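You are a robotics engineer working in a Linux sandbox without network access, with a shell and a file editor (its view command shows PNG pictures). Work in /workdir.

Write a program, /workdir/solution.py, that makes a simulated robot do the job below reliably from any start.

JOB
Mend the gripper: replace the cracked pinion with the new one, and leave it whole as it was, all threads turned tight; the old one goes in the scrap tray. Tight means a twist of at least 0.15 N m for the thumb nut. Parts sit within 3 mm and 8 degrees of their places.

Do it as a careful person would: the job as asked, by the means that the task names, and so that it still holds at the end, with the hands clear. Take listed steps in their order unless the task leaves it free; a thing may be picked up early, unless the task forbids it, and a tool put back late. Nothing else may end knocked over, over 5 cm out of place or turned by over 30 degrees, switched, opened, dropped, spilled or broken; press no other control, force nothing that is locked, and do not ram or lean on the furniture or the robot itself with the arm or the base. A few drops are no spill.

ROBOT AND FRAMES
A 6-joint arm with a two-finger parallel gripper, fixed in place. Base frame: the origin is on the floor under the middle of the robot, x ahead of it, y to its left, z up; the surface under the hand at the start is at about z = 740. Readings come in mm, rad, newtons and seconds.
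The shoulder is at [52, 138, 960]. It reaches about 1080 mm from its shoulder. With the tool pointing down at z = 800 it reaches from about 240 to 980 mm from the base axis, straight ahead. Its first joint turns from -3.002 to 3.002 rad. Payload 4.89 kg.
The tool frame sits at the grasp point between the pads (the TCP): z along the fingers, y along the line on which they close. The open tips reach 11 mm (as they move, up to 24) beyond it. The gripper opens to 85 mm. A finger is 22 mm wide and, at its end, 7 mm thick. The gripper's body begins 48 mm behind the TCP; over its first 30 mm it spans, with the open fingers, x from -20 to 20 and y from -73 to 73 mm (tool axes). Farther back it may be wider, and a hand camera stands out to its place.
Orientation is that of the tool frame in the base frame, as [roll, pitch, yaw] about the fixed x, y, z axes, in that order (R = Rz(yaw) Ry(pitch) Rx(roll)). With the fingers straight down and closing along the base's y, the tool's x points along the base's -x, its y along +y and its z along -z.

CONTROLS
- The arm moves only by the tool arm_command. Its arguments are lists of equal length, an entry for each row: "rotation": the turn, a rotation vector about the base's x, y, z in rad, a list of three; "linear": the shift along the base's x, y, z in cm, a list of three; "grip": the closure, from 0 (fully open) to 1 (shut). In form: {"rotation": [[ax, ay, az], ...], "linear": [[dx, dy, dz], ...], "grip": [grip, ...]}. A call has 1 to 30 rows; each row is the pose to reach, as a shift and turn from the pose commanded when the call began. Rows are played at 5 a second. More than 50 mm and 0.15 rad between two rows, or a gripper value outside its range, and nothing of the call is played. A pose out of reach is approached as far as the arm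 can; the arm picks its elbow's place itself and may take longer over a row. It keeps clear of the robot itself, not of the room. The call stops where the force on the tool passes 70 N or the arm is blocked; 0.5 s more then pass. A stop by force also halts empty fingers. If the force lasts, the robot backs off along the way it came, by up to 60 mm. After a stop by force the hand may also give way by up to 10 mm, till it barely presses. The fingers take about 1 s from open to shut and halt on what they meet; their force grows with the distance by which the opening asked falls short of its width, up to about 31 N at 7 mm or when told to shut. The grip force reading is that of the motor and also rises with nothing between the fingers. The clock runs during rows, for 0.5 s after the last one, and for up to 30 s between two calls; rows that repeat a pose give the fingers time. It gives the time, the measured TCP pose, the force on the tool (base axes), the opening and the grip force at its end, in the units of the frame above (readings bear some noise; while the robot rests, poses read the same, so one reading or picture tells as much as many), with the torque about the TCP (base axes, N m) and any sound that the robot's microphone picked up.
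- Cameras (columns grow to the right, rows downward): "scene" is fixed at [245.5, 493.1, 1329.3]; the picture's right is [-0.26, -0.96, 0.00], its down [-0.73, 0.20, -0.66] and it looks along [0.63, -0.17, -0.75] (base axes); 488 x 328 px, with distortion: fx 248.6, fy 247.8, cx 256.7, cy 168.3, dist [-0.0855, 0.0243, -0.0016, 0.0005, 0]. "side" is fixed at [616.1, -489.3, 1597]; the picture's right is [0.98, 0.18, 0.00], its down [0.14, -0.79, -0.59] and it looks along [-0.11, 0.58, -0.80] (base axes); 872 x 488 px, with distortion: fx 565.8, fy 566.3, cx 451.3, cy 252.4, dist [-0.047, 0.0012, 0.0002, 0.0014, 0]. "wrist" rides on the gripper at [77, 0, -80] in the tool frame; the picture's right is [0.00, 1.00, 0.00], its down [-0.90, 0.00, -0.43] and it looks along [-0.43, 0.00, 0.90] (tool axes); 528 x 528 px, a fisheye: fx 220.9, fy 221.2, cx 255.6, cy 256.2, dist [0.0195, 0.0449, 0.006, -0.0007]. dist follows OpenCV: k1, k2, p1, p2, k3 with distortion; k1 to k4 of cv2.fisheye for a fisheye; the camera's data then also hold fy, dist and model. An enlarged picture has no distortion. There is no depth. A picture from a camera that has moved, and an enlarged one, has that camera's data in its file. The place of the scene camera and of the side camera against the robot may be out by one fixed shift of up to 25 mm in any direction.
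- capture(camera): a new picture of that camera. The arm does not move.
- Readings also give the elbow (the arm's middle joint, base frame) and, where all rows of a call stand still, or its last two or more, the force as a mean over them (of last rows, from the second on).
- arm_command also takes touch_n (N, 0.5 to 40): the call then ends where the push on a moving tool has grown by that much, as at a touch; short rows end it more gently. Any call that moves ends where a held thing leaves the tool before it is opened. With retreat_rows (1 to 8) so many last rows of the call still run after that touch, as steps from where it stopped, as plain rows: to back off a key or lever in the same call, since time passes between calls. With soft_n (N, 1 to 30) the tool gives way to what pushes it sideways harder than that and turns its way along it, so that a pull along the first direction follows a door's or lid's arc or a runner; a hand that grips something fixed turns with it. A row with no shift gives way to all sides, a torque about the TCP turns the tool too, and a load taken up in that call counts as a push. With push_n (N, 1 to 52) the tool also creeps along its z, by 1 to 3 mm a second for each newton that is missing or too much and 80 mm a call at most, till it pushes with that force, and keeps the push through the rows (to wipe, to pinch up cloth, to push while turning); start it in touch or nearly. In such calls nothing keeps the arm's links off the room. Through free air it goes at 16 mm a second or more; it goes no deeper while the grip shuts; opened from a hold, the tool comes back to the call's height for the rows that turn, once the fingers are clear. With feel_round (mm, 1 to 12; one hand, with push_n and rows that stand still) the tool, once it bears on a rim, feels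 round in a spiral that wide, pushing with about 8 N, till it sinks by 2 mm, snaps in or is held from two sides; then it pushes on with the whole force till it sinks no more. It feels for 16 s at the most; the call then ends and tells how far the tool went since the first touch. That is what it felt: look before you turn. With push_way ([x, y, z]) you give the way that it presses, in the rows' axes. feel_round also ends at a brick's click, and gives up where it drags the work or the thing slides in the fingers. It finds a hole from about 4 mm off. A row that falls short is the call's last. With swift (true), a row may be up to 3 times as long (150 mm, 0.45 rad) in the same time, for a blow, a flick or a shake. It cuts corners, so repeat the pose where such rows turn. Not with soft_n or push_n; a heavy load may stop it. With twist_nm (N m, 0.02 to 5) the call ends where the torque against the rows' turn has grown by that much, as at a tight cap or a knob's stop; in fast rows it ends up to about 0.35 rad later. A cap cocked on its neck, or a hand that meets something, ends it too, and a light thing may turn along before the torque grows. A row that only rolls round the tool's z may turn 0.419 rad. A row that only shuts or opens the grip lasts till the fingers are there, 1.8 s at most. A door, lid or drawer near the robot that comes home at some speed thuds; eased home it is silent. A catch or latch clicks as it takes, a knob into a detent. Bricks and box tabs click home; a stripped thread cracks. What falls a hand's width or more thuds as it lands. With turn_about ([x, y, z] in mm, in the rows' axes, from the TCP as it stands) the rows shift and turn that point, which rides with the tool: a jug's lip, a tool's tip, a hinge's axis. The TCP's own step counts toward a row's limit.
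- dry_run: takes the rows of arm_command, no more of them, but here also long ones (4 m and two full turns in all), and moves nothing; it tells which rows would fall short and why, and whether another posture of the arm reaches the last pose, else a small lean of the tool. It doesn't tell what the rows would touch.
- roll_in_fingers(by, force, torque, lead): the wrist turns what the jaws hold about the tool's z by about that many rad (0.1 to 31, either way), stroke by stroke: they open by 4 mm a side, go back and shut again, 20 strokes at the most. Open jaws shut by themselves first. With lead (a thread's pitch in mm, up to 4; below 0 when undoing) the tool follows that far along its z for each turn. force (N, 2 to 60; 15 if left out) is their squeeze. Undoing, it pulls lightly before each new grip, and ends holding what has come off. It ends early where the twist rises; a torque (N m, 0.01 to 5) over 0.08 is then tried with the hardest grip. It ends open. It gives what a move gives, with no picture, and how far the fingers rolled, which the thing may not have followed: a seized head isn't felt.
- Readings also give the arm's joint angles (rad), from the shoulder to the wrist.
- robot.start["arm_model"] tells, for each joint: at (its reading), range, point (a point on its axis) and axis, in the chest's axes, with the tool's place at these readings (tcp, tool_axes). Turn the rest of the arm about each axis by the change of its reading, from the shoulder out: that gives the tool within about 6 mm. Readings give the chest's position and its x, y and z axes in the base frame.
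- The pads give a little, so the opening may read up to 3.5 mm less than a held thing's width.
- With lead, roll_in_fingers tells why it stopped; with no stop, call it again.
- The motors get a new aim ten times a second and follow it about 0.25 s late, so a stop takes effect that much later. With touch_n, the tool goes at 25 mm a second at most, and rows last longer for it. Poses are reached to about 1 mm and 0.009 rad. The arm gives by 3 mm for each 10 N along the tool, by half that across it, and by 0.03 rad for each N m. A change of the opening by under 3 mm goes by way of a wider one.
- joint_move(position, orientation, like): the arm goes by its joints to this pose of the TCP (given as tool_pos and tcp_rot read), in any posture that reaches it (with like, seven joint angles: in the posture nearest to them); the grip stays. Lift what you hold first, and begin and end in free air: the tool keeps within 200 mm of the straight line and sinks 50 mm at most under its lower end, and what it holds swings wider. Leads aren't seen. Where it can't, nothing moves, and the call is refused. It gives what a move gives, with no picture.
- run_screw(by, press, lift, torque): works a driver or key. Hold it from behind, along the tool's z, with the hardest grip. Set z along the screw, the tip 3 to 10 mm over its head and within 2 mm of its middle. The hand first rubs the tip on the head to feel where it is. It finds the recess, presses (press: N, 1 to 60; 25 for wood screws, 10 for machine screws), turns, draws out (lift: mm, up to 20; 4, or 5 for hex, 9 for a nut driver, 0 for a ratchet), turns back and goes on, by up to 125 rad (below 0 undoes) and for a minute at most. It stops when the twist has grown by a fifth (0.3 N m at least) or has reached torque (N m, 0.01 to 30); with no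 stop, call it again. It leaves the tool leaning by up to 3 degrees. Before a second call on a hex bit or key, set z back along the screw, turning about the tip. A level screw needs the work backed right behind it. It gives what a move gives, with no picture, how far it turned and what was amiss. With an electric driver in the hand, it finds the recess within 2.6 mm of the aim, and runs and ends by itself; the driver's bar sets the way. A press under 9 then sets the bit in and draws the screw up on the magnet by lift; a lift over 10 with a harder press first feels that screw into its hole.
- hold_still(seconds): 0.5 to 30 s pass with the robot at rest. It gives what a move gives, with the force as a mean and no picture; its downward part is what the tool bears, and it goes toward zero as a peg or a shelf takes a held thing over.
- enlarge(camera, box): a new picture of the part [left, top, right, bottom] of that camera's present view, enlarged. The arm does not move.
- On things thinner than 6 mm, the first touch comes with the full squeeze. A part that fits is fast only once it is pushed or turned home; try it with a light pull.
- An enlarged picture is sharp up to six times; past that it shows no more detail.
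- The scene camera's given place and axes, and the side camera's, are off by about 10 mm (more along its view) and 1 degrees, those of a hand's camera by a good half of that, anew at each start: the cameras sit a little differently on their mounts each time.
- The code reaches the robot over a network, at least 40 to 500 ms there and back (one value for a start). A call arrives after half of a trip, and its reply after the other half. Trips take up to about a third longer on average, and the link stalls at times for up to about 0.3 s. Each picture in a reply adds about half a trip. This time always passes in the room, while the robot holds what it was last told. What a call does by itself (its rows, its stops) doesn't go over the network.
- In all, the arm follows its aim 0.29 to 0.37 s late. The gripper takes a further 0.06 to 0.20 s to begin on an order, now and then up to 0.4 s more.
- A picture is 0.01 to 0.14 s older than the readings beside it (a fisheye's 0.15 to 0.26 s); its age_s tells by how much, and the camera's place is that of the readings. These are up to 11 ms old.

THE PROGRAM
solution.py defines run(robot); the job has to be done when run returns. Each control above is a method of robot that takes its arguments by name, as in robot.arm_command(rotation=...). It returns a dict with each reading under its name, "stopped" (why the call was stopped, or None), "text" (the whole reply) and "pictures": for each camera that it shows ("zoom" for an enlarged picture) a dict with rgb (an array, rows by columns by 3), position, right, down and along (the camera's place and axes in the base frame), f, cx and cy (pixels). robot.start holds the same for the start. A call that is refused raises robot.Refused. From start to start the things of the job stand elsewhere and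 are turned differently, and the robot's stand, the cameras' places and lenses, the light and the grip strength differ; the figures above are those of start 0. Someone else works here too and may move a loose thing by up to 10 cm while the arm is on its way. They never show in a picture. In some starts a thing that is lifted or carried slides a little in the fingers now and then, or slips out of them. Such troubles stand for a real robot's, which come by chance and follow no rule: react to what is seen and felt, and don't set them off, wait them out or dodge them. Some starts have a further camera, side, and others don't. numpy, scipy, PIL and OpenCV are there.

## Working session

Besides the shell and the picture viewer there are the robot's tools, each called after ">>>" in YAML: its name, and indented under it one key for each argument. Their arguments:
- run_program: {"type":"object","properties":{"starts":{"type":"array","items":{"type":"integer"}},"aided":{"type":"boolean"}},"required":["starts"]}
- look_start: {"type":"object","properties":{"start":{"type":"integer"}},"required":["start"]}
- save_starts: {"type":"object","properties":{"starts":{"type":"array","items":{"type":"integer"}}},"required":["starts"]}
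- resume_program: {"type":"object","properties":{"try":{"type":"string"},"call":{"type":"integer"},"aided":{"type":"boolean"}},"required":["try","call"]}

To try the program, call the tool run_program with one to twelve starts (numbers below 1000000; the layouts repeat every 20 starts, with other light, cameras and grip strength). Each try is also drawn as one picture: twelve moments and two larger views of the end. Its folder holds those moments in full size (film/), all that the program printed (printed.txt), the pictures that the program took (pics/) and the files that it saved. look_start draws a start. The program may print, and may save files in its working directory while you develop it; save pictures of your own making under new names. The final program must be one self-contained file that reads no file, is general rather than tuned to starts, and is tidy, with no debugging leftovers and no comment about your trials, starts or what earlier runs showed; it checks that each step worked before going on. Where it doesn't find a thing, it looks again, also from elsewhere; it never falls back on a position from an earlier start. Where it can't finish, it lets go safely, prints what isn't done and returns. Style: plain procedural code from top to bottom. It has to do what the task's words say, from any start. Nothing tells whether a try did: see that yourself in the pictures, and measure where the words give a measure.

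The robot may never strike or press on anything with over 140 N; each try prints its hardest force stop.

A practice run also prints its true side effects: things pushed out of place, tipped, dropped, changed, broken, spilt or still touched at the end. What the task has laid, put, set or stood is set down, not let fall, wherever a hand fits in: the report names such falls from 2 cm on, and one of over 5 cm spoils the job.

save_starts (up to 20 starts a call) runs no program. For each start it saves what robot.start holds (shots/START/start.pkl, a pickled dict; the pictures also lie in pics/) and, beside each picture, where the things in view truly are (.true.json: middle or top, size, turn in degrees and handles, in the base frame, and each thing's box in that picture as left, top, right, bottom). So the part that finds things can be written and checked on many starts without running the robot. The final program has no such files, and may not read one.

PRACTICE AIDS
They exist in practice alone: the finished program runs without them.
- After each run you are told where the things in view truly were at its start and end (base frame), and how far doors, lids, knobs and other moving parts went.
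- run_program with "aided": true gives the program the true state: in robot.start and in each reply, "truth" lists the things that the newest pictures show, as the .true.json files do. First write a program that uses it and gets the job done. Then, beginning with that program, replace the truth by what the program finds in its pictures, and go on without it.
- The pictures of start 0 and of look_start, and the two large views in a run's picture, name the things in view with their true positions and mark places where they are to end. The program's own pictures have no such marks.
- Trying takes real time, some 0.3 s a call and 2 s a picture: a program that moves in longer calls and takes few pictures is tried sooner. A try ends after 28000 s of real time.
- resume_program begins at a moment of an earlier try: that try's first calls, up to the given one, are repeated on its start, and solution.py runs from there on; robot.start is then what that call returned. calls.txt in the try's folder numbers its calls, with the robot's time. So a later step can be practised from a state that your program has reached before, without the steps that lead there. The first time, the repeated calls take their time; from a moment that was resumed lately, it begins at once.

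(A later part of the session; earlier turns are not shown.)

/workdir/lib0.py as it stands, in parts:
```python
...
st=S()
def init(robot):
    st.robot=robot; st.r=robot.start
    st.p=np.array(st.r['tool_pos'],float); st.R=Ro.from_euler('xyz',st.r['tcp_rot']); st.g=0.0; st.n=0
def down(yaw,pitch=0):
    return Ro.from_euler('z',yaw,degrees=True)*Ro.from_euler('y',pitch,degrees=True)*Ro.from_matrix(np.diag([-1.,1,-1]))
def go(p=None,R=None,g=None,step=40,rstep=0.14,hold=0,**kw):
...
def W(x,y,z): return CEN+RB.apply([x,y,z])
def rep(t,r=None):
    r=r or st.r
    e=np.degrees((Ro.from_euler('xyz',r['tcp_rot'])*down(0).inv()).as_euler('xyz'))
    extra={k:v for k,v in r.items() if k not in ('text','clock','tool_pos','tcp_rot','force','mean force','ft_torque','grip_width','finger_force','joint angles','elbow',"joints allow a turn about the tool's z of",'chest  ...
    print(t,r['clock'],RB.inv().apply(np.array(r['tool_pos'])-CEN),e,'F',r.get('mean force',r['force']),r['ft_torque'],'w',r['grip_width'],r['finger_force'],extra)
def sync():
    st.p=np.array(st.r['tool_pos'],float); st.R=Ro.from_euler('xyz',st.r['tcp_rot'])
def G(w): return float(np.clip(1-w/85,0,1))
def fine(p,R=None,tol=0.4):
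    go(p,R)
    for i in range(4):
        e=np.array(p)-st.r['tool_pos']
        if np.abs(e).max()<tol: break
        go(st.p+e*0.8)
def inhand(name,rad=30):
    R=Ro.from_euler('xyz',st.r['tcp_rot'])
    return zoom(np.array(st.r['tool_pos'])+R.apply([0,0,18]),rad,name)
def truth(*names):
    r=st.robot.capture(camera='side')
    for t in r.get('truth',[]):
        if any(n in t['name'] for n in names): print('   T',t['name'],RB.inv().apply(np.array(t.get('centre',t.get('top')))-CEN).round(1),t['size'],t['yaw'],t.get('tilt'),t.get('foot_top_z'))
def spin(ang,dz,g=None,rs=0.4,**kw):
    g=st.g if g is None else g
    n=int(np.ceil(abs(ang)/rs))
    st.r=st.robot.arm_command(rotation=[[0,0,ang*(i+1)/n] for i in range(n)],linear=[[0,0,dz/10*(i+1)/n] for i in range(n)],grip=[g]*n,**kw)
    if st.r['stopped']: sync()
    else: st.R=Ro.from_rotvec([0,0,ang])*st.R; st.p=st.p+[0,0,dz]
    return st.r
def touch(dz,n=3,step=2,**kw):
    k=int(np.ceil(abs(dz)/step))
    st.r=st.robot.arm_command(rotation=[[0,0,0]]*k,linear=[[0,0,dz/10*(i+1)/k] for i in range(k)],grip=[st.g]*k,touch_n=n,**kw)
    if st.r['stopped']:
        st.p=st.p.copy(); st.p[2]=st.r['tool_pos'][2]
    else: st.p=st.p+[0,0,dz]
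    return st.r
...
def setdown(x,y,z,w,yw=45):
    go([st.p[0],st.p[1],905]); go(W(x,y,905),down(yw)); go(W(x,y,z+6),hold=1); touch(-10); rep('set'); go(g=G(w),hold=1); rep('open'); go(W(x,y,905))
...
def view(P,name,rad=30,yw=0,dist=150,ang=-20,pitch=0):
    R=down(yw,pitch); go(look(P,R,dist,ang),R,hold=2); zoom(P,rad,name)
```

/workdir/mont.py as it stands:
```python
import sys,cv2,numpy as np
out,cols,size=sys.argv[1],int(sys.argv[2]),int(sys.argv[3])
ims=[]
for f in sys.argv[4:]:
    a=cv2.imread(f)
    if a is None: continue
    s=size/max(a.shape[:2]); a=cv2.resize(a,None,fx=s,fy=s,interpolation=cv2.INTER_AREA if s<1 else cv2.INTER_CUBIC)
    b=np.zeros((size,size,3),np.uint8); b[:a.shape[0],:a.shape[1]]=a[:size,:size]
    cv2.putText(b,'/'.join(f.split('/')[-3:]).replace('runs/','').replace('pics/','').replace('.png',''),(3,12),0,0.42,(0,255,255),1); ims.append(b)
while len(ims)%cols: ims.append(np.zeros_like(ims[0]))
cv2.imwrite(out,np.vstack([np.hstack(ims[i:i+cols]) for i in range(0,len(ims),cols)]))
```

View /workdir/pics/m.png

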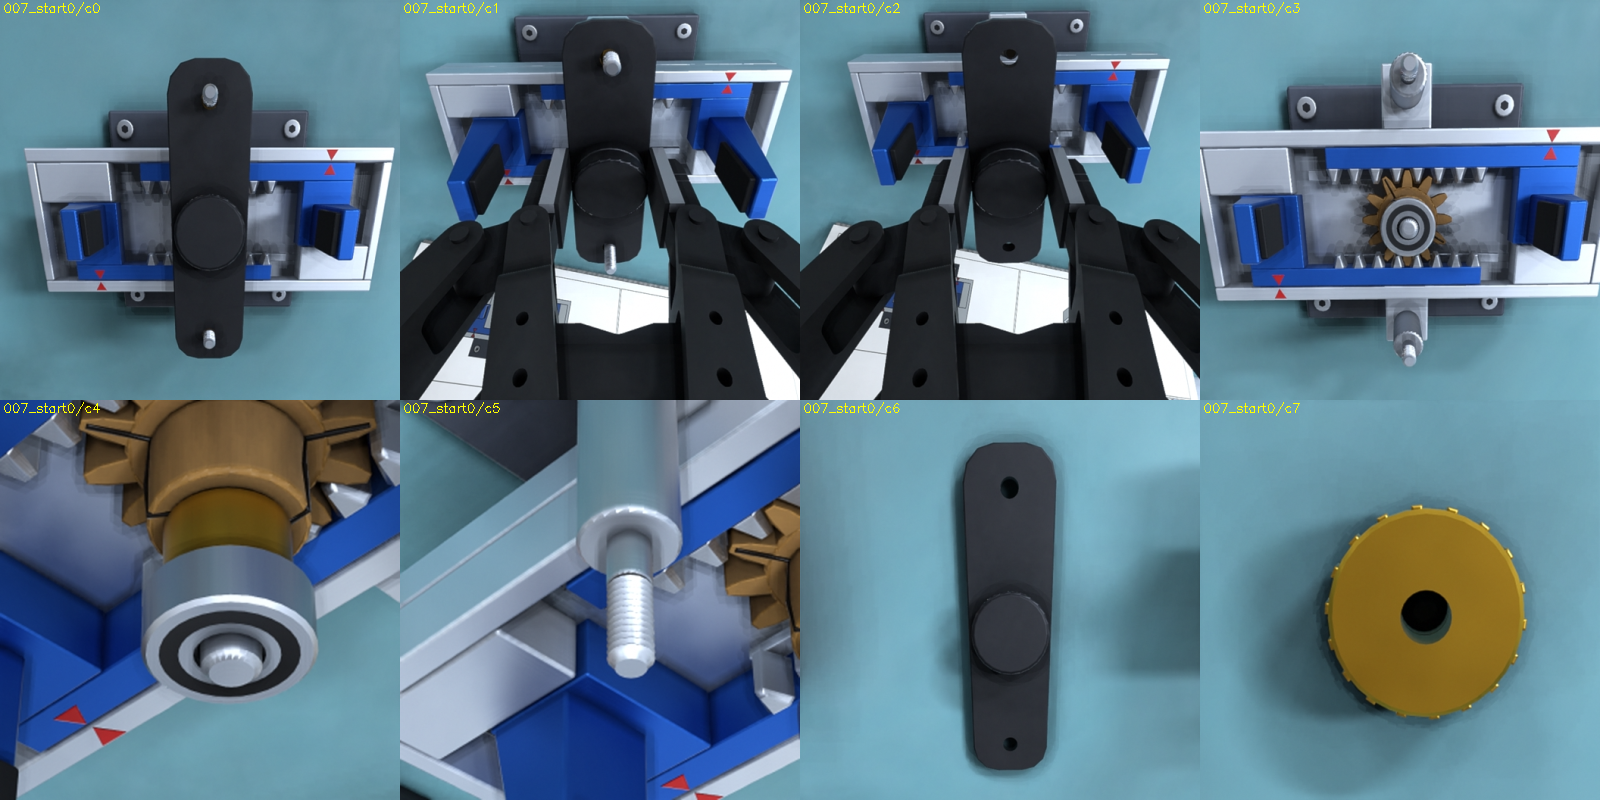

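```bash
cd /workdir; tail -14 runs/007_start0/calls.txt; cat lib0.py > solution.py; cat >> solution.py <<'E'
def pick(x,y,z,w,name,yw=0,lift=25):
    go([st.p[0],st.p[1],905]); go(W(x,y,905),down(yw),G(w)); go(W(x,y,z+10)); fine(W(x,y,z)); inhand(name+'0',25); go(g=1,hold=2); rep(name); inhand(name+'1',25)
    go(st.p+[0,0,lift],step=3,hold=2); rep('lift'); inhand(name+'2',25)
def run(robot):
    st.robot=robot; st.r=robot.hold_still(seconds=0.5); sync(); st.g=G(52)
    robot.start['pictures']=robot.capture(camera='wrist')['pictures']
    pick(0,0,846,36,'d'); truth('bush','shaft')
    setdown(150,-160,765,38)
    pick(0,0,835,32,'e'); truth('bush','shaft')
    setdown(220,-160,766,34)
    view(W(0,0,809),'g0',28,0,170)
    pick(0,0,823,36,'f',lift=50); truth('pinion','jaw')
    setdown(350,0,782,38); truth('pinion','jaw')
    go(W(0,0,920),down(0))
    view(W(0,0,809),'g1',35,0,190,0,-25)
    view(W(0,0,809),'g2',25,45,170,-25)
    view(W(0,0,795),'g3',75,45,200,-25)
    go(W(0,0,920),down(0))
E
```

```text
116 234.3 s arm_command
117 234.5 s capture
118 236.8 s arm_command
119 236.9 s enlarge
120 239.7 s arm_command
121 239.8 s enlarge
122 241.5 s arm_command
123 241.7 s enlarge
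124 244.6 s arm_command
125 244.7 s enlarge
126 246.8 s arm_command
127 247.0 s enlarge
128 249.7 s arm_command
129 249.9 s capture
```

>>> resume_program:
  try: "007_start0"
  call: 119
  aided: true

```text
start 0: the program ran to its end; ended at 328 s after 71 calls; force stops 0; side effects: none; picture: runs/008_start0/film.png
truly, at the start (base frame, mm): gripper jaw middle [552.0, 156.0, 815.0], turned -45.0 degrees; gripper jaw middle [594.0, 141.0, 815.0], turned 135.0 degrees; new pinion middle [323.0, 320.0, 752.0], turned -69.0 degrees; bearing bridge middle [573.0, 148.0, 832.0], turned -45.0 degrees; thumb nut middle [536.0, 112.0, 835.0], turned -45.0 degrees; thumb nut middle [610.0, 185.0, 835.0], turned -45.0 degrees; cracked pinion middle [573.0, 148.0, 797.0], turned -45.0 degrees; scrap top [820.0, -99.0, 744.0], turned -48.0 degrees; leaflet middle [798.0, 355.0, 873.0], turned -63.0 degrees
truly, at the end (base frame, mm): gripper jaw middle [552.0, 156.0, 815.0], turned -45.0 degrees; gripper jaw middle [594.0, 141.0, 815.0], turned 135.0 degrees; new pinion middle [323.0, 320.0, 752.0], turned -69.0 degrees; spacer bush middle [615.0, -118.0, 746.0], turned 0.0 degrees; shaft bearing middle [566.0, -69.0, 744.0], turned 1.0 degrees; bearing bridge middle [729.0, 36.0, 750.0], turned -45.0 degrees; thumb nut middle [609.0, -28.0, 747.0], turned 90.0 degrees; thumb nut middle [658.0, -77.0, 747.0], turned 90.0 degrees; cracked pinion middle [820.0, -96.0, 756.0], turned 0.0 degrees; scrap top [820.0, -99.0, 744.0], turned -48.0 degrees; leaflet middle [798.0, 355.0, 873.0], turned -63.0 degrees; scrap tray middle [820.0, -99.0, 755.0], turned -48.0 degrees
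ked; the commanded pose now lies on the row's line, as far along as the tool got"}
open 261.7 [ 148.51 -158.36  765.6 ] [ 0.09  0.   45.3 ] F [-0.05, -0.1, 0.07] [-0.01, -0.04, 0.01] w 38.4 0.0 {}
e 274.6 [  0.45   0.88 834.3 ] [-0.21  0.11  0.49] F [0.08, -0.06, 0.35] [-0.01, -0.05, -0.01] w 16.9 30.8 {}
lift 277.9 [  0.66   0.25 860.3 ] [-0.21  0.11  0.49] F [-0.06, 0.2, 0.22] [0.0, 0.02, -0.02] w 16.9 30.5 {}
   T spacer bush [  0.5  -0.2 841. ] [17.0, 17.0, 12.0] -45.0 0 [835.0, 847.0]
   T shaft bearing [ 149.  -158.6  744. ] [22.0, 22.0, 9.0] 1.0 0 [740.0, 749.0]
set 285.6 [ 218.45 -157.86  765.6 ] [ 0.21  0.   45.3 ] F [-0.4, 0.9, -0.4] [-0.01, 0.0, 0.02] w 16.9 31.0 {'stopped': "stopped in row 5: the force on the tool changed by as much as was asked; the commanded pose now lies on the row's line, as far along as the tool got", 'stopped in row 5': "the force on the tool changed by as much as was asked; the commanded pose now lies on the row's line, as far along as the tool got"}
open 287.2 [ 218.45 -157.86  765.7 ] [ 0.21  0.   45.3 ] F [-0.1, 0.12, 0.07] [0.01, 0.02, -0.01] w 33.6 0.0 {}
f 300.7 [ -0.05  -0.32 822.  ] [0.09 0.23 0.38] F [0.17, -0.12, -0.11] [0.01, -0.01, 0.04] w 22.0 31.0 {}
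lift 305.6 [  0.59  -0.25 872.2 ] [0.09 0.23 0.38] F [-0.05, 0.08, -0.33] [0.02, -0.04, -0.01] w 22.0 30.7 {}
   T gripper jaw [-20.   -9.4 815. ] [112.0, 41.0, 66.0] -45.0 0 [782.0, 848.0]
   T gripper jaw [ 20.3   9.7 815. ] [112.0, 41.0, 66.0] 135.0 0 [782.0, 848.0]
   T new pinion [-297.9  -55.3  752. ] [42.0, 42.0, 24.0] -69.0 0 [740.0, 764.0]
   T cracked pinion [  0.5  -0.2 847. ] [42.0, 42.0, 24.0] -45.0 0 [835.0, 859.0]
set 313.1 [347.78   2.02 781.  ] [-0.09  0.   45.18] F [0.2, -0.2, 0.4] [0.0, -0.03, -0.02] w 22.0 31.1 {'stopped': "stopped in row 5: the force on the tool changed by as much as was asked; the commanded pose now lies on the row's line, as far along as the tool got", 'stopped in row 5': "the force on the tool changed by as much as was asked; the commanded pose now lies on the row's line, as far along as the tool got"}
open 314.6 [347.78   2.02 781.  ] [-0.09  0.   45.18] F [0.08, 0.0, 0.04] [0.0, 0.0, 0.02] w 37.8 0.1 {}
   T gripper jaw [-20.   -9.4 815. ] [112.0, 41.0, 66.0] -45.0 0 [782.0, 848.0]
   T gripper jaw [ 20.3   9.7 815. ] [112.0, 41.0, 66.0] 135.0 0 [782.0, 848.0]
   T new pinion [-297.9  -55.3  752. ] [42.0, 42.0, 24.0] -69.0 0 [740.0, 764.0]
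   T cracked pinion [347.7   1.9 756. ] [42.0, 42.0, 24.0] 0.0 0 [744.0, 768.0]
```

```bash
cd /workdir; D=$(ls -d runs/* | tail -1); cut -c1-140 $D/printed.txt | head -12; tail -1 $D/calls.txt; python3 mont.py pics/m.png 5 380 $D/[def]?.png $D/g?.png
```

```text
d 249.9 [ -0.05   0.39 846.5 ] [-0.09  0.    0.49] F [-0.06, -0.33, 0.39] [-0.03, 0.01, 0.01] w 21.8 30.6 {}
lift 253.1 [ -0.76   0.95 870.7 ] [-0.09  0.    0.49] F [-0.08, -0.08, -0.26] [0.01, 0.0, -0.05] w 21.8 31.0 {}
   T spacer bush [  0.5  -0.2 815. ] [17.0, 17.0, 12.0] -45.0 0 [809.0, 821.0]
   T shaft bearing [ -1.6   0.5 850. ] [22.0, 22.0, 9.0] -44.0 0 [845.0, 854.0]
set 260.1 [ 148.51 -158.36  765.6 ] [ 0.09  0.   45.3 ] F [-0.6, 0.2, -0.5] [0.0, 0.0, -0.01] w 21.8 30.7 {'stopped': "stopped in row 5: the
open 261.7 [ 148.51 -158.36  765.6 ] [ 0.09  0.   45.3 ] F [-0.05, -0.1, 0.07] [-0.01, -0.04, 0.01] w 38.4 0.0 {}
e 274.6 [  0.45   0.88 834.3 ] [-0.21  0.11  0.49] F [0.08, -0.06, 0.35] [-0.01, -0.05, -0.01] w 16.9 30.8 {}
lift 277.9 [  0.66   0.25 860.3 ] [-0.21  0.11  0.49] F [-0.06, 0.2, 0.22] [0.0, 0.02, -0.02] w 16.9 30.5 {}
   T spacer bush [  0.5  -0.2 841. ] [17.0, 17.0, 12.0] -45.0 0 [835.0, 847.0]
   T shaft bearing [ 149.  -158.6  744. ] [22.0, 22.0, 9.0] 1.0 0 [740.0, 749.0]
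set 285.6 [ 218.45 -157.86  765.6 ] [ 0.21  0.   45.3 ] F [-0.4, 0.9, -0.4] [-0.01, 0.0, 0.02] w 16.9 31.0 {'stopped': "stopped in row 5: th
open 287.2 [ 218.45 -157.86  765.7 ] [ 0.21  0.   45.3 ] F [-0.1, 0.12, 0.07] [0.01, 0.02, -0.01] w 33.6 0.0 {}
190 328.2 s arm_command
```

View /workdir/pics/m.png

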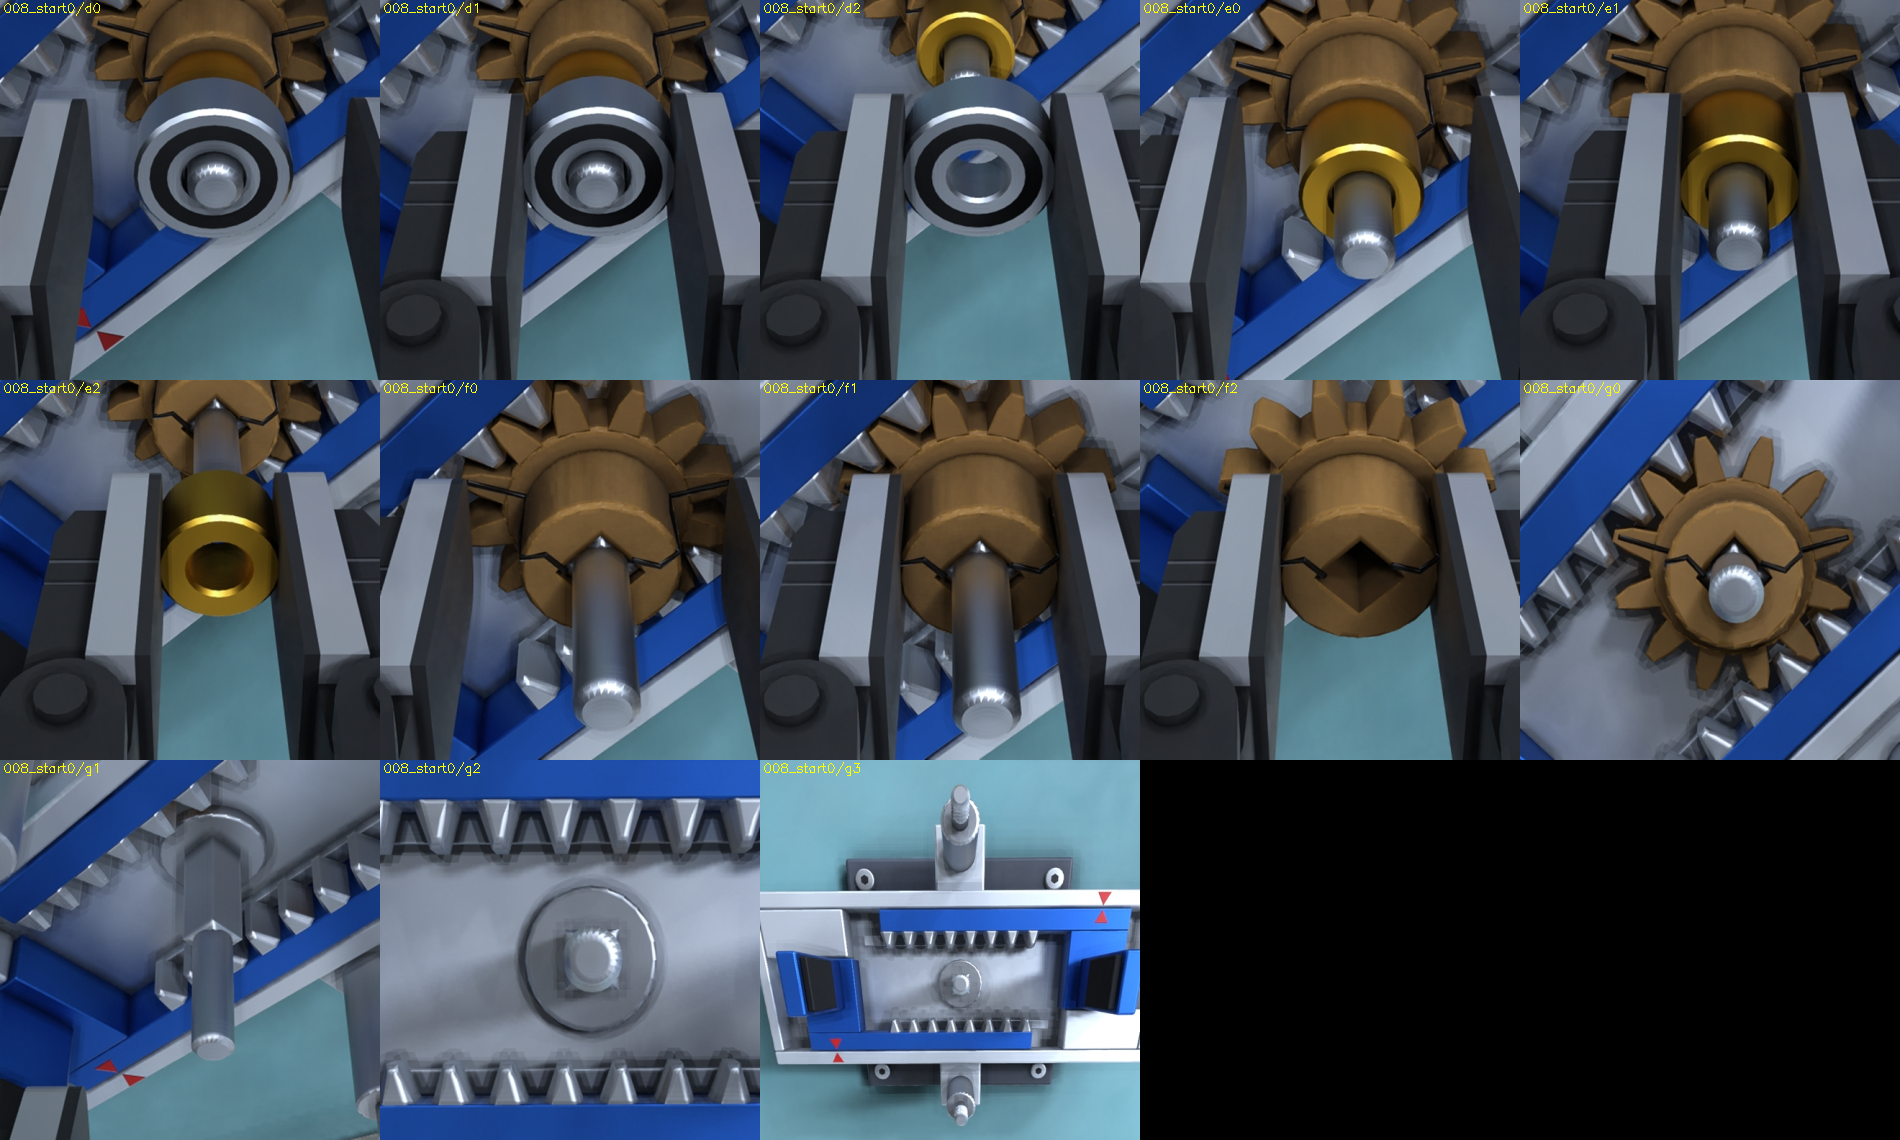

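```bash
cd /workdir; sed -i "s/and v is not None}/and v is not None and not k.startswith('stopped ')}\n    if 'stopped' in extra: extra['stopped']=extra['stopped'][:50]/" lib0.py; cat lib0.py > solution.py; cat >> solution.py <<'E'
def pick(x,y,z,w,name,yw=45):
    go([st.p[0],st.p[1],905]); go(W(x,y,905),down(yw),G(w)); go(W(x,y,z+10)); fine(W(x,y,z)); go(g=1,hold=2); rep(name)
    go([st.p[0],st.p[1],905]); inhand(name+'1',25 if name!='k' else 70)
def put(y,z0,z1,w,name,yw=0):
    go(W(0,y,905),down(yw)); go(W(0,y,z0+5)); fine(W(0,y,z0)); rep('above'); inhand(name+'2',25 if name!='k' else 70)
    touch(z1-z0-3,n=5); rep('in'); st.r=st.robot.hold_still(seconds=0.5); rep('held'); inhand(name+'3',25 if name!='k' else 70)
    if w: go(g=G(w),hold=1); go(W(0,y,905))
def run(robot):
    st.robot=robot; st.r=robot.hold_still(seconds=0.5); sync(); st.g=G(38)
    robot.start['pictures']=robot.capture(camera='wrist')['pictures']
    pick(-297.9,-55.3,778,38,'h',66); put(0,872,823,36,'h'); truth('new','jaw')
    pick(218.5,-157.8,766,32,'i'); put(0,861,835,32,'i'); truth('bush')
    pick(149,-158.6,765.5,36,'j'); put(0,860,846.5,36,'j'); truth('shaft')
    pick(190,30.9,765,50,'k'); put(0,870,847,50,'k',45); truth('bridge')
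    pick(150.2,-99.4,767,40,'l'); put(-52,873,861,0,'l'); truth('nut')
    for i in range(10):
        spin(np.radians(-150 if i==0 else -300),-300/360 if i else -1.4,twist_nm=0.2,rs=0.3); rep('turn'); truth('nut')
        if st.r['stopped']: break
        go(g=G(34)); spin(np.radians(300),0); go(g=1)
    st.r=st.robot.hold_still(seconds=0.5); rep('held')
E
```

```text
(no output)
```

>>> resume_program:
  try: "008_start0"
  call: 190
  aided: true

```text
start 0: the program ran to its end; ended at 552 s after 157 calls; force stops 0; side effects: gr nut0 is still touched; picture: runs/009_start0/film.png
truly, at the start (base frame, mm): gripper jaw middle [552.0, 156.0, 815.0], turned -45.0 degrees; gripper jaw middle [594.0, 141.0, 815.0], turned 135.0 degrees; new pinion middle [323.0, 320.0, 752.0], turned -69.0 degrees; bearing bridge middle [573.0, 148.0, 832.0], turned -45.0 degrees; thumb nut middle [536.0, 112.0, 835.0], turned -45.0 degrees; thumb nut middle [610.0, 185.0, 835.0], turned -45.0 degrees; cracked pinion middle [573.0, 148.0, 797.0], turned -45.0 degrees; scrap top [820.0, -99.0, 744.0], turned -48.0 degrees; leaflet middle [798.0, 355.0, 873.0], turned -63.0 degrees
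truly, at the end (base frame, mm): gripper jaw middle [552.0, 156.0, 815.0], turned -45.0 degrees; gripper jaw middle [594.0, 141.0, 815.0], turned 135.0 degrees; new pinion middle [573.0, 149.0, 797.0], turned -135.0 degrees; bearing bridge middle [572.0, 148.0, 832.0], turned -45.0 degrees; thumb nut middle [536.0, 112.0, 835.0], turned 35.0 degrees; thumb nut middle [658.0, -77.0, 747.0], turned 90.0 degrees; cracked pinion middle [820.0, -96.0, 756.0], turned 0.0 degrees; scrap top [820.0, -99.0, 744.0], turned -48.0 degrees; leaflet middle [798.0, 355.0, 873.0], turned -63.0 degrees; scrap tray middle [820.0, -99.0, 755.0], turned -48.0 degrees
02, -0.03, -0.02] w 26.2 31.1 {}
   T thumb nut [ -0.2 -51.8 841. ] [26.0, 26.0, 15.0] 45.0 0 [834.0, 849.0]
   T thumb nut [219.7 -99.2 747. ] [26.0, 26.0, 15.0] 90.0 0 [740.0, 755.0]
turn 472.5 [  0.09 -51.51 860.  ] [   0.02    0.11 -150.26] F [3.2, 2.5, 1.2] [0.08, -0.12, 0.04] w 26.2 30.9 {}
   T thumb nut [ -0.2 -51.8 841. ] [26.0, 26.0, 15.0] -106.0 0 [834.0, 849.0]
   T thumb nut [219.7 -99.2 747. ] [26.0, 26.0, 15.0] 90.0 0 [740.0, 755.0]
turn 483.8 [ -0.26 -52.57 858.4 ] [   0.21   -0.11 -150.32] F [-0.1, -2.1, -0.1] [-0.06, 0.0, 0.02] w 25.9 30.5 {}
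   T thumb nut [ -0.2 -51.8 840. ] [26.0, 26.0, 15.0] -46.0 0 [833.0, 848.0]
   T thumb nut [219.7 -99.2 747. ] [26.0, 26.0, 15.0] 90.0 0 [740.0, 755.0]
turn 494.9 [  0.02 -52.43 857.6 ] [   0.09   -0.23 -150.38] F [1.3, 1.0, -0.1] [-0.02, 0.01, 0.03] w 25.6 30.7 {}
   T thumb nut [ -0.2 -51.8 839. ] [26.0, 26.0, 15.0] 14.0 0 [832.0, 847.0]
   T thumb nut [219.7 -99.2 747. ] [26.0, 26.0, 15.0] 90.0 0 [740.0, 755.0]
turn 506.4 [ -0.19 -52.08 857.  ] [   0.21   -0.11 -150.21] F [-0.2, 4.5, 3.4] [-0.02, 0.02, -0.01] w 25.8 30.8 {}
   T thumb nut [ -0.2 -51.8 839. ] [26.0, 26.0, 15.0] 74.0 0 [831.0, 846.0]
   T thumb nut [219.7 -99.2 747. ] [26.0, 26.0, 15.0] 90.0 0 [740.0, 755.0]
turn 517.9 [ -0.19 -52.93 856.  ] [  -0.03   -0.29 -150.38] F [-0.3, -3.7, -0.3] [0.02, -0.04, 0.04] w 26.0 30.6 {}
   T thumb nut [ -0.2 -51.8 838. ] [26.0, 26.0, 15.0] 133.0 0 [830.0, 845.0]
   T thumb nut [219.7 -99.2 747. ] [26.0, 26.0, 15.0] 90.0 0 [740.0, 755.0]
turn 529.5 [ -0.19 -52.79 855.1 ] [   0.09   -0.11 -149.98] F [-1.1, -0.1, 0.1] [0.05, 0.03, 0.05] w 25.4 30.3 {}
   T thumb nut [ -0.2 -51.8 837. ] [26.0, 26.0, 15.0] -167.0 0 [829.0, 844.0]
   T thumb nut [219.7 -99.2 747. ] [26.0, 26.0, 15.0] 90.0 0 [740.0, 755.0]
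turn 540.5 [  0.02 -52.29 854.6 ] [   0.03   -0.17 -150.09] F [0.0, 0.9, -0.3] [0.0, -0.01, 0.04] w 26.0 31.0 {}
   T thumb nut [ -0.2 -51.8 836. ] [26.0, 26.0, 15.0] -107.0 0 [829.0, 844.0]
   T thumb nut [219.7 -99.2 747. ] [26.0, 26.0, 15.0] 90.0 0 [740.0, 755.0]
turn 550.9 [  0.37 -52.5  853.5 ] [  0.21  -0.17 -79.22] F [0.6, -0.6, -0.5] [0.0, -0.05, -0.12] w 25.8 31.0 {'stopped': 'stopped in row 16: the torque grew by the amount a'}
   T thumb nut [ -0.2 -51.8 835. ] [26.0, 26.0, 15.0] 35.0 0 [828.0, 843.0]
   T thumb nut [219.7 -99.2 747. ] [26.0, 26.0, 15.0] 90.0 0 [740.0, 755.0]
held 552.3 [  0.45 -52.43 853.5 ] [  0.21  -0.23 -78.93] F [0.29, -1.79, 0.14] [-0.07, -0.04, -0.04] w 25.8 31.1 {}
```

```bash
cd /workdir; D=$(ls -d runs/* | tail -1); cut -c1-150 $D/printed.txt | grep -v 'T thumb nut .2'| head -42; tail -1 $D/calls.txt; python3 mont.py pics/m.png 6 300 $D/[hijkl]?.png
```

```text
h 341.6 [-297.39  -54.69  778.7 ] [-0.21  0.11 65.69] F [0.14, -0.08, 0.3] [0.05, -0.01, 0.01] w 22.0 30.5 {}
above 351.1 [ -0.19   0.25 871.7 ] [0.21 0.17 0.09] F [-0.5, -0.1, -0.9] [0.0, -0.01, 0.01] w 22.0 30.6 {}
in 357.3 [  0.3    0.18 823.5 ] [0.21 0.17 0.09] F [-0.8, 0.6, 0.8] [-0.01, 0.04, -0.01] w 22.0 30.9 {'stopped': 'stopped in row 26: the force on the 
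held 358.5 [  0.3    0.18 823.5 ] [0.21 0.17 0.09] F [0.24, 0.09, 0.14] [0.0, 0.02, -0.02] w 22.0 30.9 {}
   T gripper jaw [-20.   -9.4 815. ] [112.0, 41.0, 66.0] -45.0 0 [782.0, 848.0]
   T gripper jaw [ 20.3   9.7 815. ] [112.0, 41.0, 66.0] 135.0 0 [782.0, 848.0]
   T new pinion [ -0.2   0.5 797. ] [42.0, 42.0, 24.0] -134.0 0 [785.0, 809.0]
i 374.1 [ 217.81 -157.37  766.  ] [ 0.09  0.23 44.78] F [-0.14, 0.17, 0.39] [0.01, 0.04, 0.02] w 16.7 31.1 {}
above 384.1 [  0.45  -0.39 861.3 ] [-0.21  0.    0.21] F [-0.3, -0.5, -0.3] [0.0, -0.03, -0.03] w 16.7 30.8 {}
in 386.1 [  0.45   0.32 857.5 ] [-0.21  0.    0.21] F [1.9, 0.6, -0.5] [0.0, -0.02, -0.06] w 16.7 30.9 {'stopped': 'stopped in row 5: the force on the
held 387.2 [  0.02   0.18 857.9 ] [-0.21 -0.11  0.21] F [2.21, -0.17, -0.22] [0.01, -0.05, 0.04] w 16.7 31.2 {}
   T spacer bush [  0.5  -0.2 815. ] [17.0, 17.0, 12.0] -60.0 0 [809.0, 821.0]
j 402.1 [ 148.58 -158.29  765.  ] [-0.09  0.11 44.72] F [-0.07, 0.0, 0.09] [0.01, -0.01, 0.01] w 22.0 30.4 {}
above 412.1 [ -0.47   0.25 859.8 ] [ 0.03  0.   -0.09] F [0.0, -0.7, -0.1] [0.01, -0.02, 0.03] w 22.0 30.9 {}
in 414.9 [  0.37   0.39 845.9 ] [ 0.03  0.   -0.09] F [-0.4, -0.9, 0.3] [0.0, 0.04, 0.02] w 22.0 30.6 {'stopped': 'stopped in row 9: the force on the 
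held 416.1 [  0.37   0.39 845.9 ] [ 0.03  0.   -0.09] F [-0.81, -0.07, 0.18] [-0.01, 0.0, -0.01] w 22.0 30.8 {}
   T shaft bearing [ -0.2   0.5 825. ] [22.0, 22.0, 9.0] -44.0 0 [821.0, 830.0]
k 429.2 [190.02  31.36 765.2 ] [ 0.21  0.11 44.9 ] F [0.29, -0.04, 0.37] [0.01, 0.01, 0.0] w 36.1 31.2 {}
above 438.8 [ -0.69  -0.11 870.  ] [ 0.09  0.11 44.9 ] F [0.2, -0.7, -0.1] [0.01, 0.03, 0.0] w 36.1 30.2 {}
in 442.6 [  0.09  -0.18 847.2 ] [ 0.09  0.11 44.9 ] F [-0.6, -0.5, -0.5] [-0.02, -0.01, 0.02] w 36.1 31.0 {'stopped': 'stopped in row 13: the force on
held 443.8 [  0.09  -0.18 847.2 ] [ 0.09  0.11 44.9 ] F [0.16, -0.16, 0.22] [0.01, -0.02, 0.01] w 36.1 31.0 {}
   T bearing bridge [ -0.2  -0.9 832. ] [36.0, 132.0, 20.0] -45.0 0 [822.0, 842.0]
l 455.6 [150.35 -99.67 766.9 ] [ 0.21  0.11 44.9 ] F [-0.25, 0.12, 0.16] [0.0, -0.01, 0.01] w 26.2 30.7 {}
above 465.5 [  0.3  -52.43 874.  ] [ 0.09  0.23 -0.09] F [-0.3, -0.5, -0.9] [0.04, -0.03, 0.01] w 26.2 30.9 {}
in 468.2 [ -0.33 -52.5  860.8 ] [-0.03  0.23 -0.09] F [-0.5, -0.2, 0.0] [-0.01, -0.02, 0.02] w 26.2 30.6 {'stopped': 'stopped in row 8: the force on t
held 469.4 [ -0.4  -52.43 860.8 ] [-0.03  0.23 -0.09] F [-0.52, -1.85, 0.02] [-0.02, -0.03, -0.02] w 26.2 31.1 {}
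   T thumb nut [ -0.2 -51.8 841. ] [26.0, 26.0, 15.0] 45.0 0 [834.0, 849.0]
turn 472.5 [  0.09 -51.51 860.  ] [   0.02    0.11 -150.26] F [3.2, 2.5, 1.2] [0.08, -0.12, 0.04] w 26.2 30.9 {}
   T thumb nut [ -0.2 -51.8 841. ] [26.0, 26.0, 15.0] -106.0 0 [834.0, 849.0]
turn 483.8 [ -0.26 -52.57 858.4 ] [   0.21   -0.11 -150.32] F [-0.1, -2.1, -0.1] [-0.06, 0.0, 0.02] w 25.9 30.5 {}
   T thumb nut [ -0.2 -51.8 840. ] [26.0, 26.0, 15.0] -46.0 0 [833.0, 848.0]
turn 494.9 [  0.02 -52.43 857.6 ] [   0.09   -0.23 -150.38] F [1.3, 1.0, -0.1] [-0.02, 0.01, 0.03] w 25.6 30.7 {}
   T thumb nut [ -0.2 -51.8 839. ] [26.0, 26.0, 15.0] 14.0 0 [832.0, 847.0]
turn 506.4 [ -0.19 -52.08 857.  ] [   0.21   -0.11 -150.21] F [-0.2, 4.5, 3.4] [-0.02, 0.02, -0.01] w 25.8 30.8 {}
   T thumb nut [ -0.2 -51.8 839. ] [26.0, 26.0, 15.0] 74.0 0 [831.0, 846.0]
turn 517.9 [ -0.19 -52.93 856.  ] [  -0.03   -0.29 -150.38] F [-0.3, -3.7, -0.3] [0.02, -0.04, 0.04] w 26.0 30.6 {}
   T thumb nut [ -0.2 -51.8 838. ] [26.0, 26.0, 15.0] 133.0 0 [830.0, 845.0]
turn 529.5 [ -0.19 -52.79 855.1 ] [   0.09   -0.11 -149.98] F [-1.1, -0.1, 0.1] [0.05, 0.03, 0.05] w 25.4 30.3 {}
   T thumb nut [ -0.2 -51.8 837. ] [26.0, 26.0, 15.0] -167.0 0 [829.0, 844.0]
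turn 540.5 [  0.02 -52.29 854.6 ] [   0.03   -0.17 -150.09] F [0.0, 0.9, -0.3] [0.0, -0.01, 0.04] w 26.0 31.0 {}
   T thumb nut [ -0.2 -51.8 836. ] [26.0, 26.0, 15.0] -107.0 0 [829.0, 844.0]
turn 550.9 [  0.37 -52.5  853.5 ] [  0.21  -0.17 -79.22] F [0.6, -0.6, -0.5] [0.0, -0.05, -0.12] w 25.8 31.0 {'stopped': 'stopped in row 16: the torqu
347 552.3 s hold_still
```

View /workdir/pics/m.png

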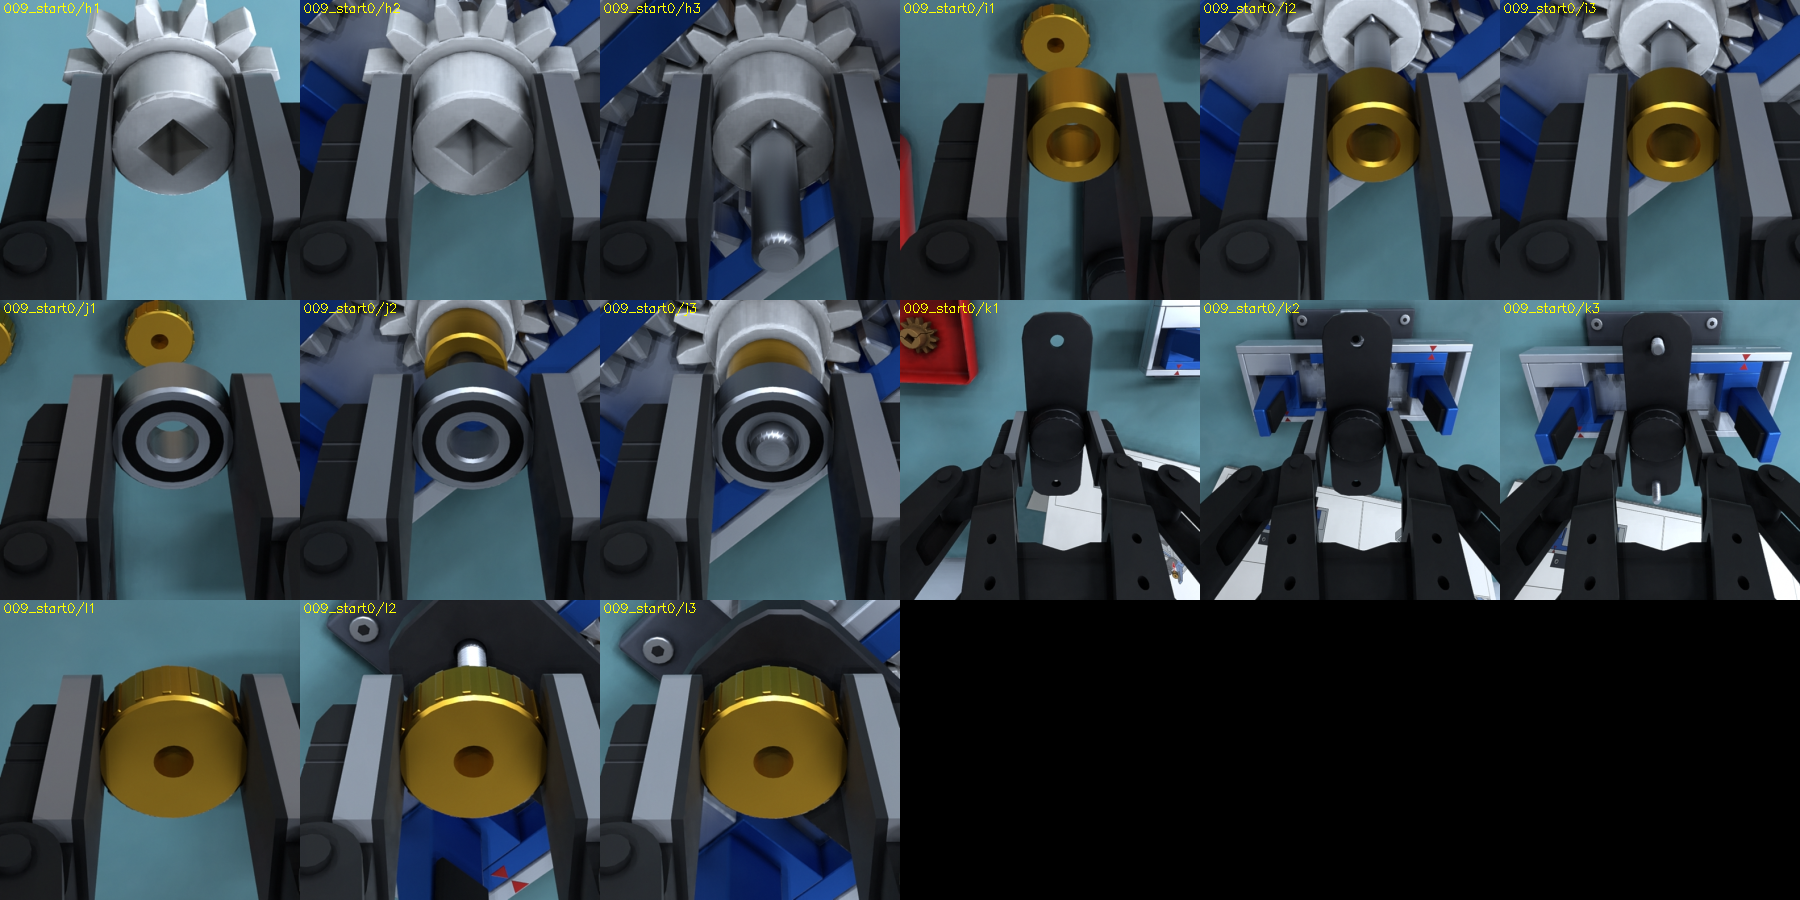

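```bash
cd /workdir; cat lib0.py > solution.py; cat >> solution.py <<'E'
def run(robot):
    st.robot=robot; st.r=robot.start; sync(); st.g=1
    for i in range(14):
        a=np.radians(-3)
        st.r=robot.arm_command(rotation=[[0,0,a]]*4,linear=[[0,0,0]]*4,grip=[1]*4); rep('step'); 
        if i%3==2: truth('nut')
    print(st.r['text'])
    sync()
    go(g=G(34)); spin(np.radians(100),0); go(g=1)
    for i in range(3):
        spin(np.radians(-20),0,twist_nm=0.25,rs=0.02); rep('tw'); print(st.r['text'].split('\n')[-1]); st.r=robot.hold_still(seconds=0.5); rep('held');truth('nut')
    go(g=G(34))
    st.r=robot.roll_in_fingers(by=3,lead=1.0,force=20,torque=0.25); rep('roll'); print(st.r['text']); truth('nut')
E
```

```text
(no output)
```

>>> resume_program:
  try: "009_start0"
  call: 347
  aided: true

```text
start 0: the program ran to its end; ended at 606 s after 33 calls; force stops 0; side effects: none; picture: runs/010_start0/film.png
truly, at the start (base frame, mm): gripper jaw middle [552.0, 156.0, 815.0], turned -45.0 degrees; gripper jaw middle [594.0, 141.0, 815.0], turned 135.0 degrees; new pinion middle [323.0, 320.0, 752.0], turned -69.0 degrees; bearing bridge middle [573.0, 148.0, 832.0], turned -45.0 degrees; thumb nut middle [536.0, 112.0, 835.0], turned -45.0 degrees; thumb nut middle [610.0, 185.0, 835.0], turned -45.0 degrees; cracked pinion middle [573.0, 148.0, 797.0], turned -45.0 degrees; scrap top [820.0, -99.0, 744.0], turned -48.0 degrees; leaflet middle [798.0, 355.0, 873.0], turned -63.0 degrees
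truly, at the end (base frame, mm): gripper jaw middle [552.0, 156.0, 815.0], turned -45.0 degrees; gripper jaw middle [594.0, 141.0, 815.0], turned 135.0 degrees; new pinion middle [573.0, 149.0, 797.0], turned -135.0 degrees; bearing bridge middle [572.0, 148.0, 832.0], turned -45.0 degrees; thumb nut middle [536.0, 112.0, 835.0], turned 23.0 degrees; thumb nut middle [658.0, -77.0, 747.0], turned 90.0 degrees; cracked pinion middle [820.0, -96.0, 756.0], turned 0.0 degrees; scrap top [820.0, -99.0, 744.0], turned -48.0 degrees; leaflet middle [798.0, 355.0, 873.0], turned -63.0 degrees; scrap tray middle [820.0, -99.0, 755.0], turned -48.0 degrees
001], [0.0, 1.0, 0.0], [0.0001, 0.0, 1.0]]
tw 584.4 [ -0.26 -51.87 854.3 ] [  0.09  -0.29 -22.21] F [-0.1, 0.4, 0.2] [-0.01, 0.07, -0.32] w 26.1 31.2 {'stopped': 'stopped in row 3: the torque grew by the amount as'}
stopped in row 3: the torque grew by the amount asked; the commanded pose is now the measured one
held 585.6 [ -0.26 -51.87 854.3 ] [  0.09  -0.29 -21.81] F [0.06, 0.22, 0.11] [0.13, 0.06, -0.14] w 26.1 30.8 {}
   T thumb nut [ -0.2 -51.8 835. ] [26.0, 26.0, 15.0] 24.0 0 [828.0, 843.0]
   T thumb nut [219.7 -99.2 747. ] [26.0, 26.0, 15.0] 90.0 0 [740.0, 755.0]
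tw 588.3 [  0.09 -51.8  854.2 ] [  0.32  -0.4  -25.59] F [0.3, 0.7, -1.0] [-0.01, -0.01, -0.28] w 26.1 30.9 {'stopped': 'stopped in row 5: the torque grew by the amount as'}
stopped in row 5: the torque grew by the amount asked; the commanded pose is now the measured one
held 589.5 [  0.09 -51.8  854.2 ] [  0.32  -0.52 -25.42] F [-0.01, 0.09, 0.16] [-0.19, 0.08, -0.02] w 26.1 30.5 {}
   T thumb nut [ -0.2 -51.8 835. ] [26.0, 26.0, 15.0] 23.0 0 [828.0, 843.0]
   T thumb nut [219.7 -99.2 747. ] [26.0, 26.0, 15.0] 90.0 0 [740.0, 755.0]
tw 591.0 [  0.66 -51.65 854.2 ] [  0.26  -0.52 -26.79] F [1.0, 0.8, -0.4] [-0.15, 0.05, -0.08] w 25.4 30.8 {'stopped': 'stopped in row 3: the torque grew by the amount as'}
stopped in row 3: the torque grew by the amount asked; the commanded pose is now the measured one
held 592.1 [  0.66 -51.65 854.2 ] [  0.32  -0.52 -26.39] F [-0.11, 0.15, 0.44] [-0.19, 0.07, -0.03] w 25.4 30.5 {}
   T thumb nut [ -0.2 -51.8 835. ] [26.0, 26.0, 15.0] 24.0 0 [828.0, 843.0]
   T thumb nut [219.7 -99.2 747. ] [26.0, 26.0, 15.0] 90.0 0 [740.0, 755.0]
roll 606.2 [  1.01 -51.58 853.2 ] [  0.26  -0.52 -30.29] F [-0.14, 0.17, -0.05] [-0.01, 0.01, 0.02] w 38.2 0.0 {'stopped': 'the twist at the wrist rose to the torque asked fo', 'fingers rolled': 0.0, 'strokes': 2}
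clock: 606.2
tool_pos: [537.0, 111.3, 853.2]
tcp_rot: [3.137, 0.009, 2.613]
force: [0.4, 0.4, 0.2]
mean force: [-0.14, 0.17, -0.05]
ft_torque: [-0.01, 0.01, 0.02]
grip_width: 38.2
finger_force: 0.0
joint angles: [-0.049, 0.223, 0.0, 2.143, 2.377, 1.569, 0.48]
elbow: [153.9, 3.1, 1373.5]
chest position: [0.0, 0.1, 960.1]
chest axes: [[1.0, 0.0, 0.0], [0.0, 1.0, 0.0], [0.0, 0.0, 1.0]]
fingers rolled: 0.0
strokes: 2
stopped: the twist at the wrist rose to the torque asked for
   T thumb nut [ -0.2 -51.8 835. ] [26.0, 26.0, 15.0] 23.0 0 [828.0, 843.0]
   T thumb nut [219.7 -99.2 747. ] [26.0, 26.0, 15.0] 90.0 0 [740.0, 755.0]
```

```bash
cd /workdir; D=$(ls -d runs/* | tail -1); cut -c1-150 $D/printed.txt | grep -v 'T thumb nut .2'| head -18
```

```text
step 553.9 [  0.52 -52.22 853.5 ] [  0.21  -0.17 -81.91] F [-0.39, -0.79, 0.26] [-0.06, -0.08, 0.1] w 25.9 31.0 {}
step 555.5 [  0.52 -52.22 853.5 ] [  0.21  -0.17 -84.89] F [-0.24, -0.13, 0.18] [-0.04, -0.01, 0.11] w 25.9 30.5 {}
step 557.1 [  0.52 -52.22 853.5 ] [  0.21  -0.17 -87.98] F [-0.03, -0.14, 0.0] [-0.08, 0.06, 0.07] w 25.9 31.0 {}
   T thumb nut [ -0.2 -51.8 835. ] [26.0, 26.0, 15.0] 28.0 0 [828.0, 843.0]
step 559.1 [  0.45 -52.29 853.4 ] [  0.09  -0.23 -91.02] F [-0.14, 0.19, -0.03] [-0.03, -0.12, 0.1] w 25.5 30.6 {}
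step 560.7 [  0.45 -52.29 853.4 ] [  0.09  -0.23 -93.88] F [-0.27, 0.04, 0.07] [-0.01, -0.14, 0.15] w 25.9 31.1 {}
step 562.3 [  0.45 -52.29 853.4 ] [  0.09  -0.29 -96.92] F [-0.37, -0.01, -0.12] [0.04, -0.11, 0.15] w 25.9 30.8 {}
   T thumb nut [ -0.2 -51.8 835. ] [26.0, 26.0, 15.0] 26.0 0 [828.0, 843.0]
step 565.0 [  0.45 -52.29 853.3 ] [  0.09  -0.34 -99.79] F [-0.25, -0.03, -0.07] [-0.04, -0.03, 0.12] w 25.9 30.9 {}
step 566.6 [  0.37 -52.22 853.5 ] [  -0.02   -0.29 -102.71] F [-0.51, 0.07, -0.09] [0.0, -0.03, 0.15] w 25.9 30.9 {}
step 568.2 [  0.16 -51.87 853.5 ] [  -0.09   -0.29 -105.63] F [0.1, -2.18, -0.13] [-0.02, 0.11, 0.12] w 25.8 31.1 {}
   T thumb nut [ -0.2 -51.8 835. ] [26.0, 26.0, 15.0] 25.0 0 [828.0, 843.0]
step 570.2 [  0.02 -51.87 853.8 ] [  -0.09   -0.29 -108.49] F [0.31, 0.18, -0.14] [-0.02, 0.0, 0.19] w 26.0 30.7 {}
step 572.7 [  0.02 -51.87 853.9 ] [  -0.09   -0.29 -111.59] F [0.0, -0.11, -0.28] [-0.08, -0.03, 0.11] w 26.0 30.7 {}
step 574.3 [  0.02 -51.87 854.  ] [   0.03   -0.29 -114.68] F [-0.13, 0.03, 0.01] [0.03, -0.07, 0.11] w 26.0 31.0 {}
   T thumb nut [ -0.2 -51.8 835. ] [26.0, 26.0, 15.0] 23.0 0 [828.0, 843.0]
step 576.2 [  0.02 -51.72 854.2 ] [   0.03   -0.29 -117.49] F [-0.1, 0.04, -0.2] [-0.03, 0.03, 0.12] w 25.5 30.7 {}
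step 577.8 [  0.16 -52.29 854.2 ] [   0.09   -0.29 -120.81] F [-0.29, 0.7, -0.41] [0.02, -0.09, 0.14] w 25.9 30.6 {}
```

```bash
cd /workdir; cat lib0.py > solution.py; cat >> solution.py <<'E'
def ny():
    r=st.robot.capture(camera='scene')
    return [t['yaw'] for t in r['truth'] if 'nut' in t['name']]
def steps(tag,deg,n,every=2):
    out=[]
    for i in range(n):
        a=np.radians(deg)
        st.r=st.robot.arm_command(rotation=[[0,0,a]],linear=[[0,0,0]],grip=[1]); st.R=Ro.from_rotvec([0,0,a])*st.R
        out.append(f"{st.r['ft_torque'][2]:.2f}"+(str(ny()[0]).join('()') if i%every==every-1 else ''))
    print(tag,' '.join(out))
def run(robot):
    init(robot)
    go(W(0,-52,900),down(0),G(40)); fine(W(0,-52,854.5)); go(g=1,hold=1)
    steps('undo',3,24)
    steps('do',-3,36)
    go(g=G(34)); go(g=1,hold=1)
    steps('undo',3,16)
    st.r=robot.roll_in_fingers(by=3,lead=1.0,force=20,torque=0.2); rep('roll'); print(ny()); sync()
    st.r=robot.roll_in_fingers(by=3,lead=1.0,force=20,torque=0.3); rep('roll'); print(ny()); sync()
    st.r=robot.roll_in_fingers(by=3,lead=1.0,force=20,torque=0.45); rep('roll'); print(ny(),st.r['stopped']); sync()
    go(g=1,hold=1)
    steps('undo',3,24)
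E
```

```text
(no output)
```

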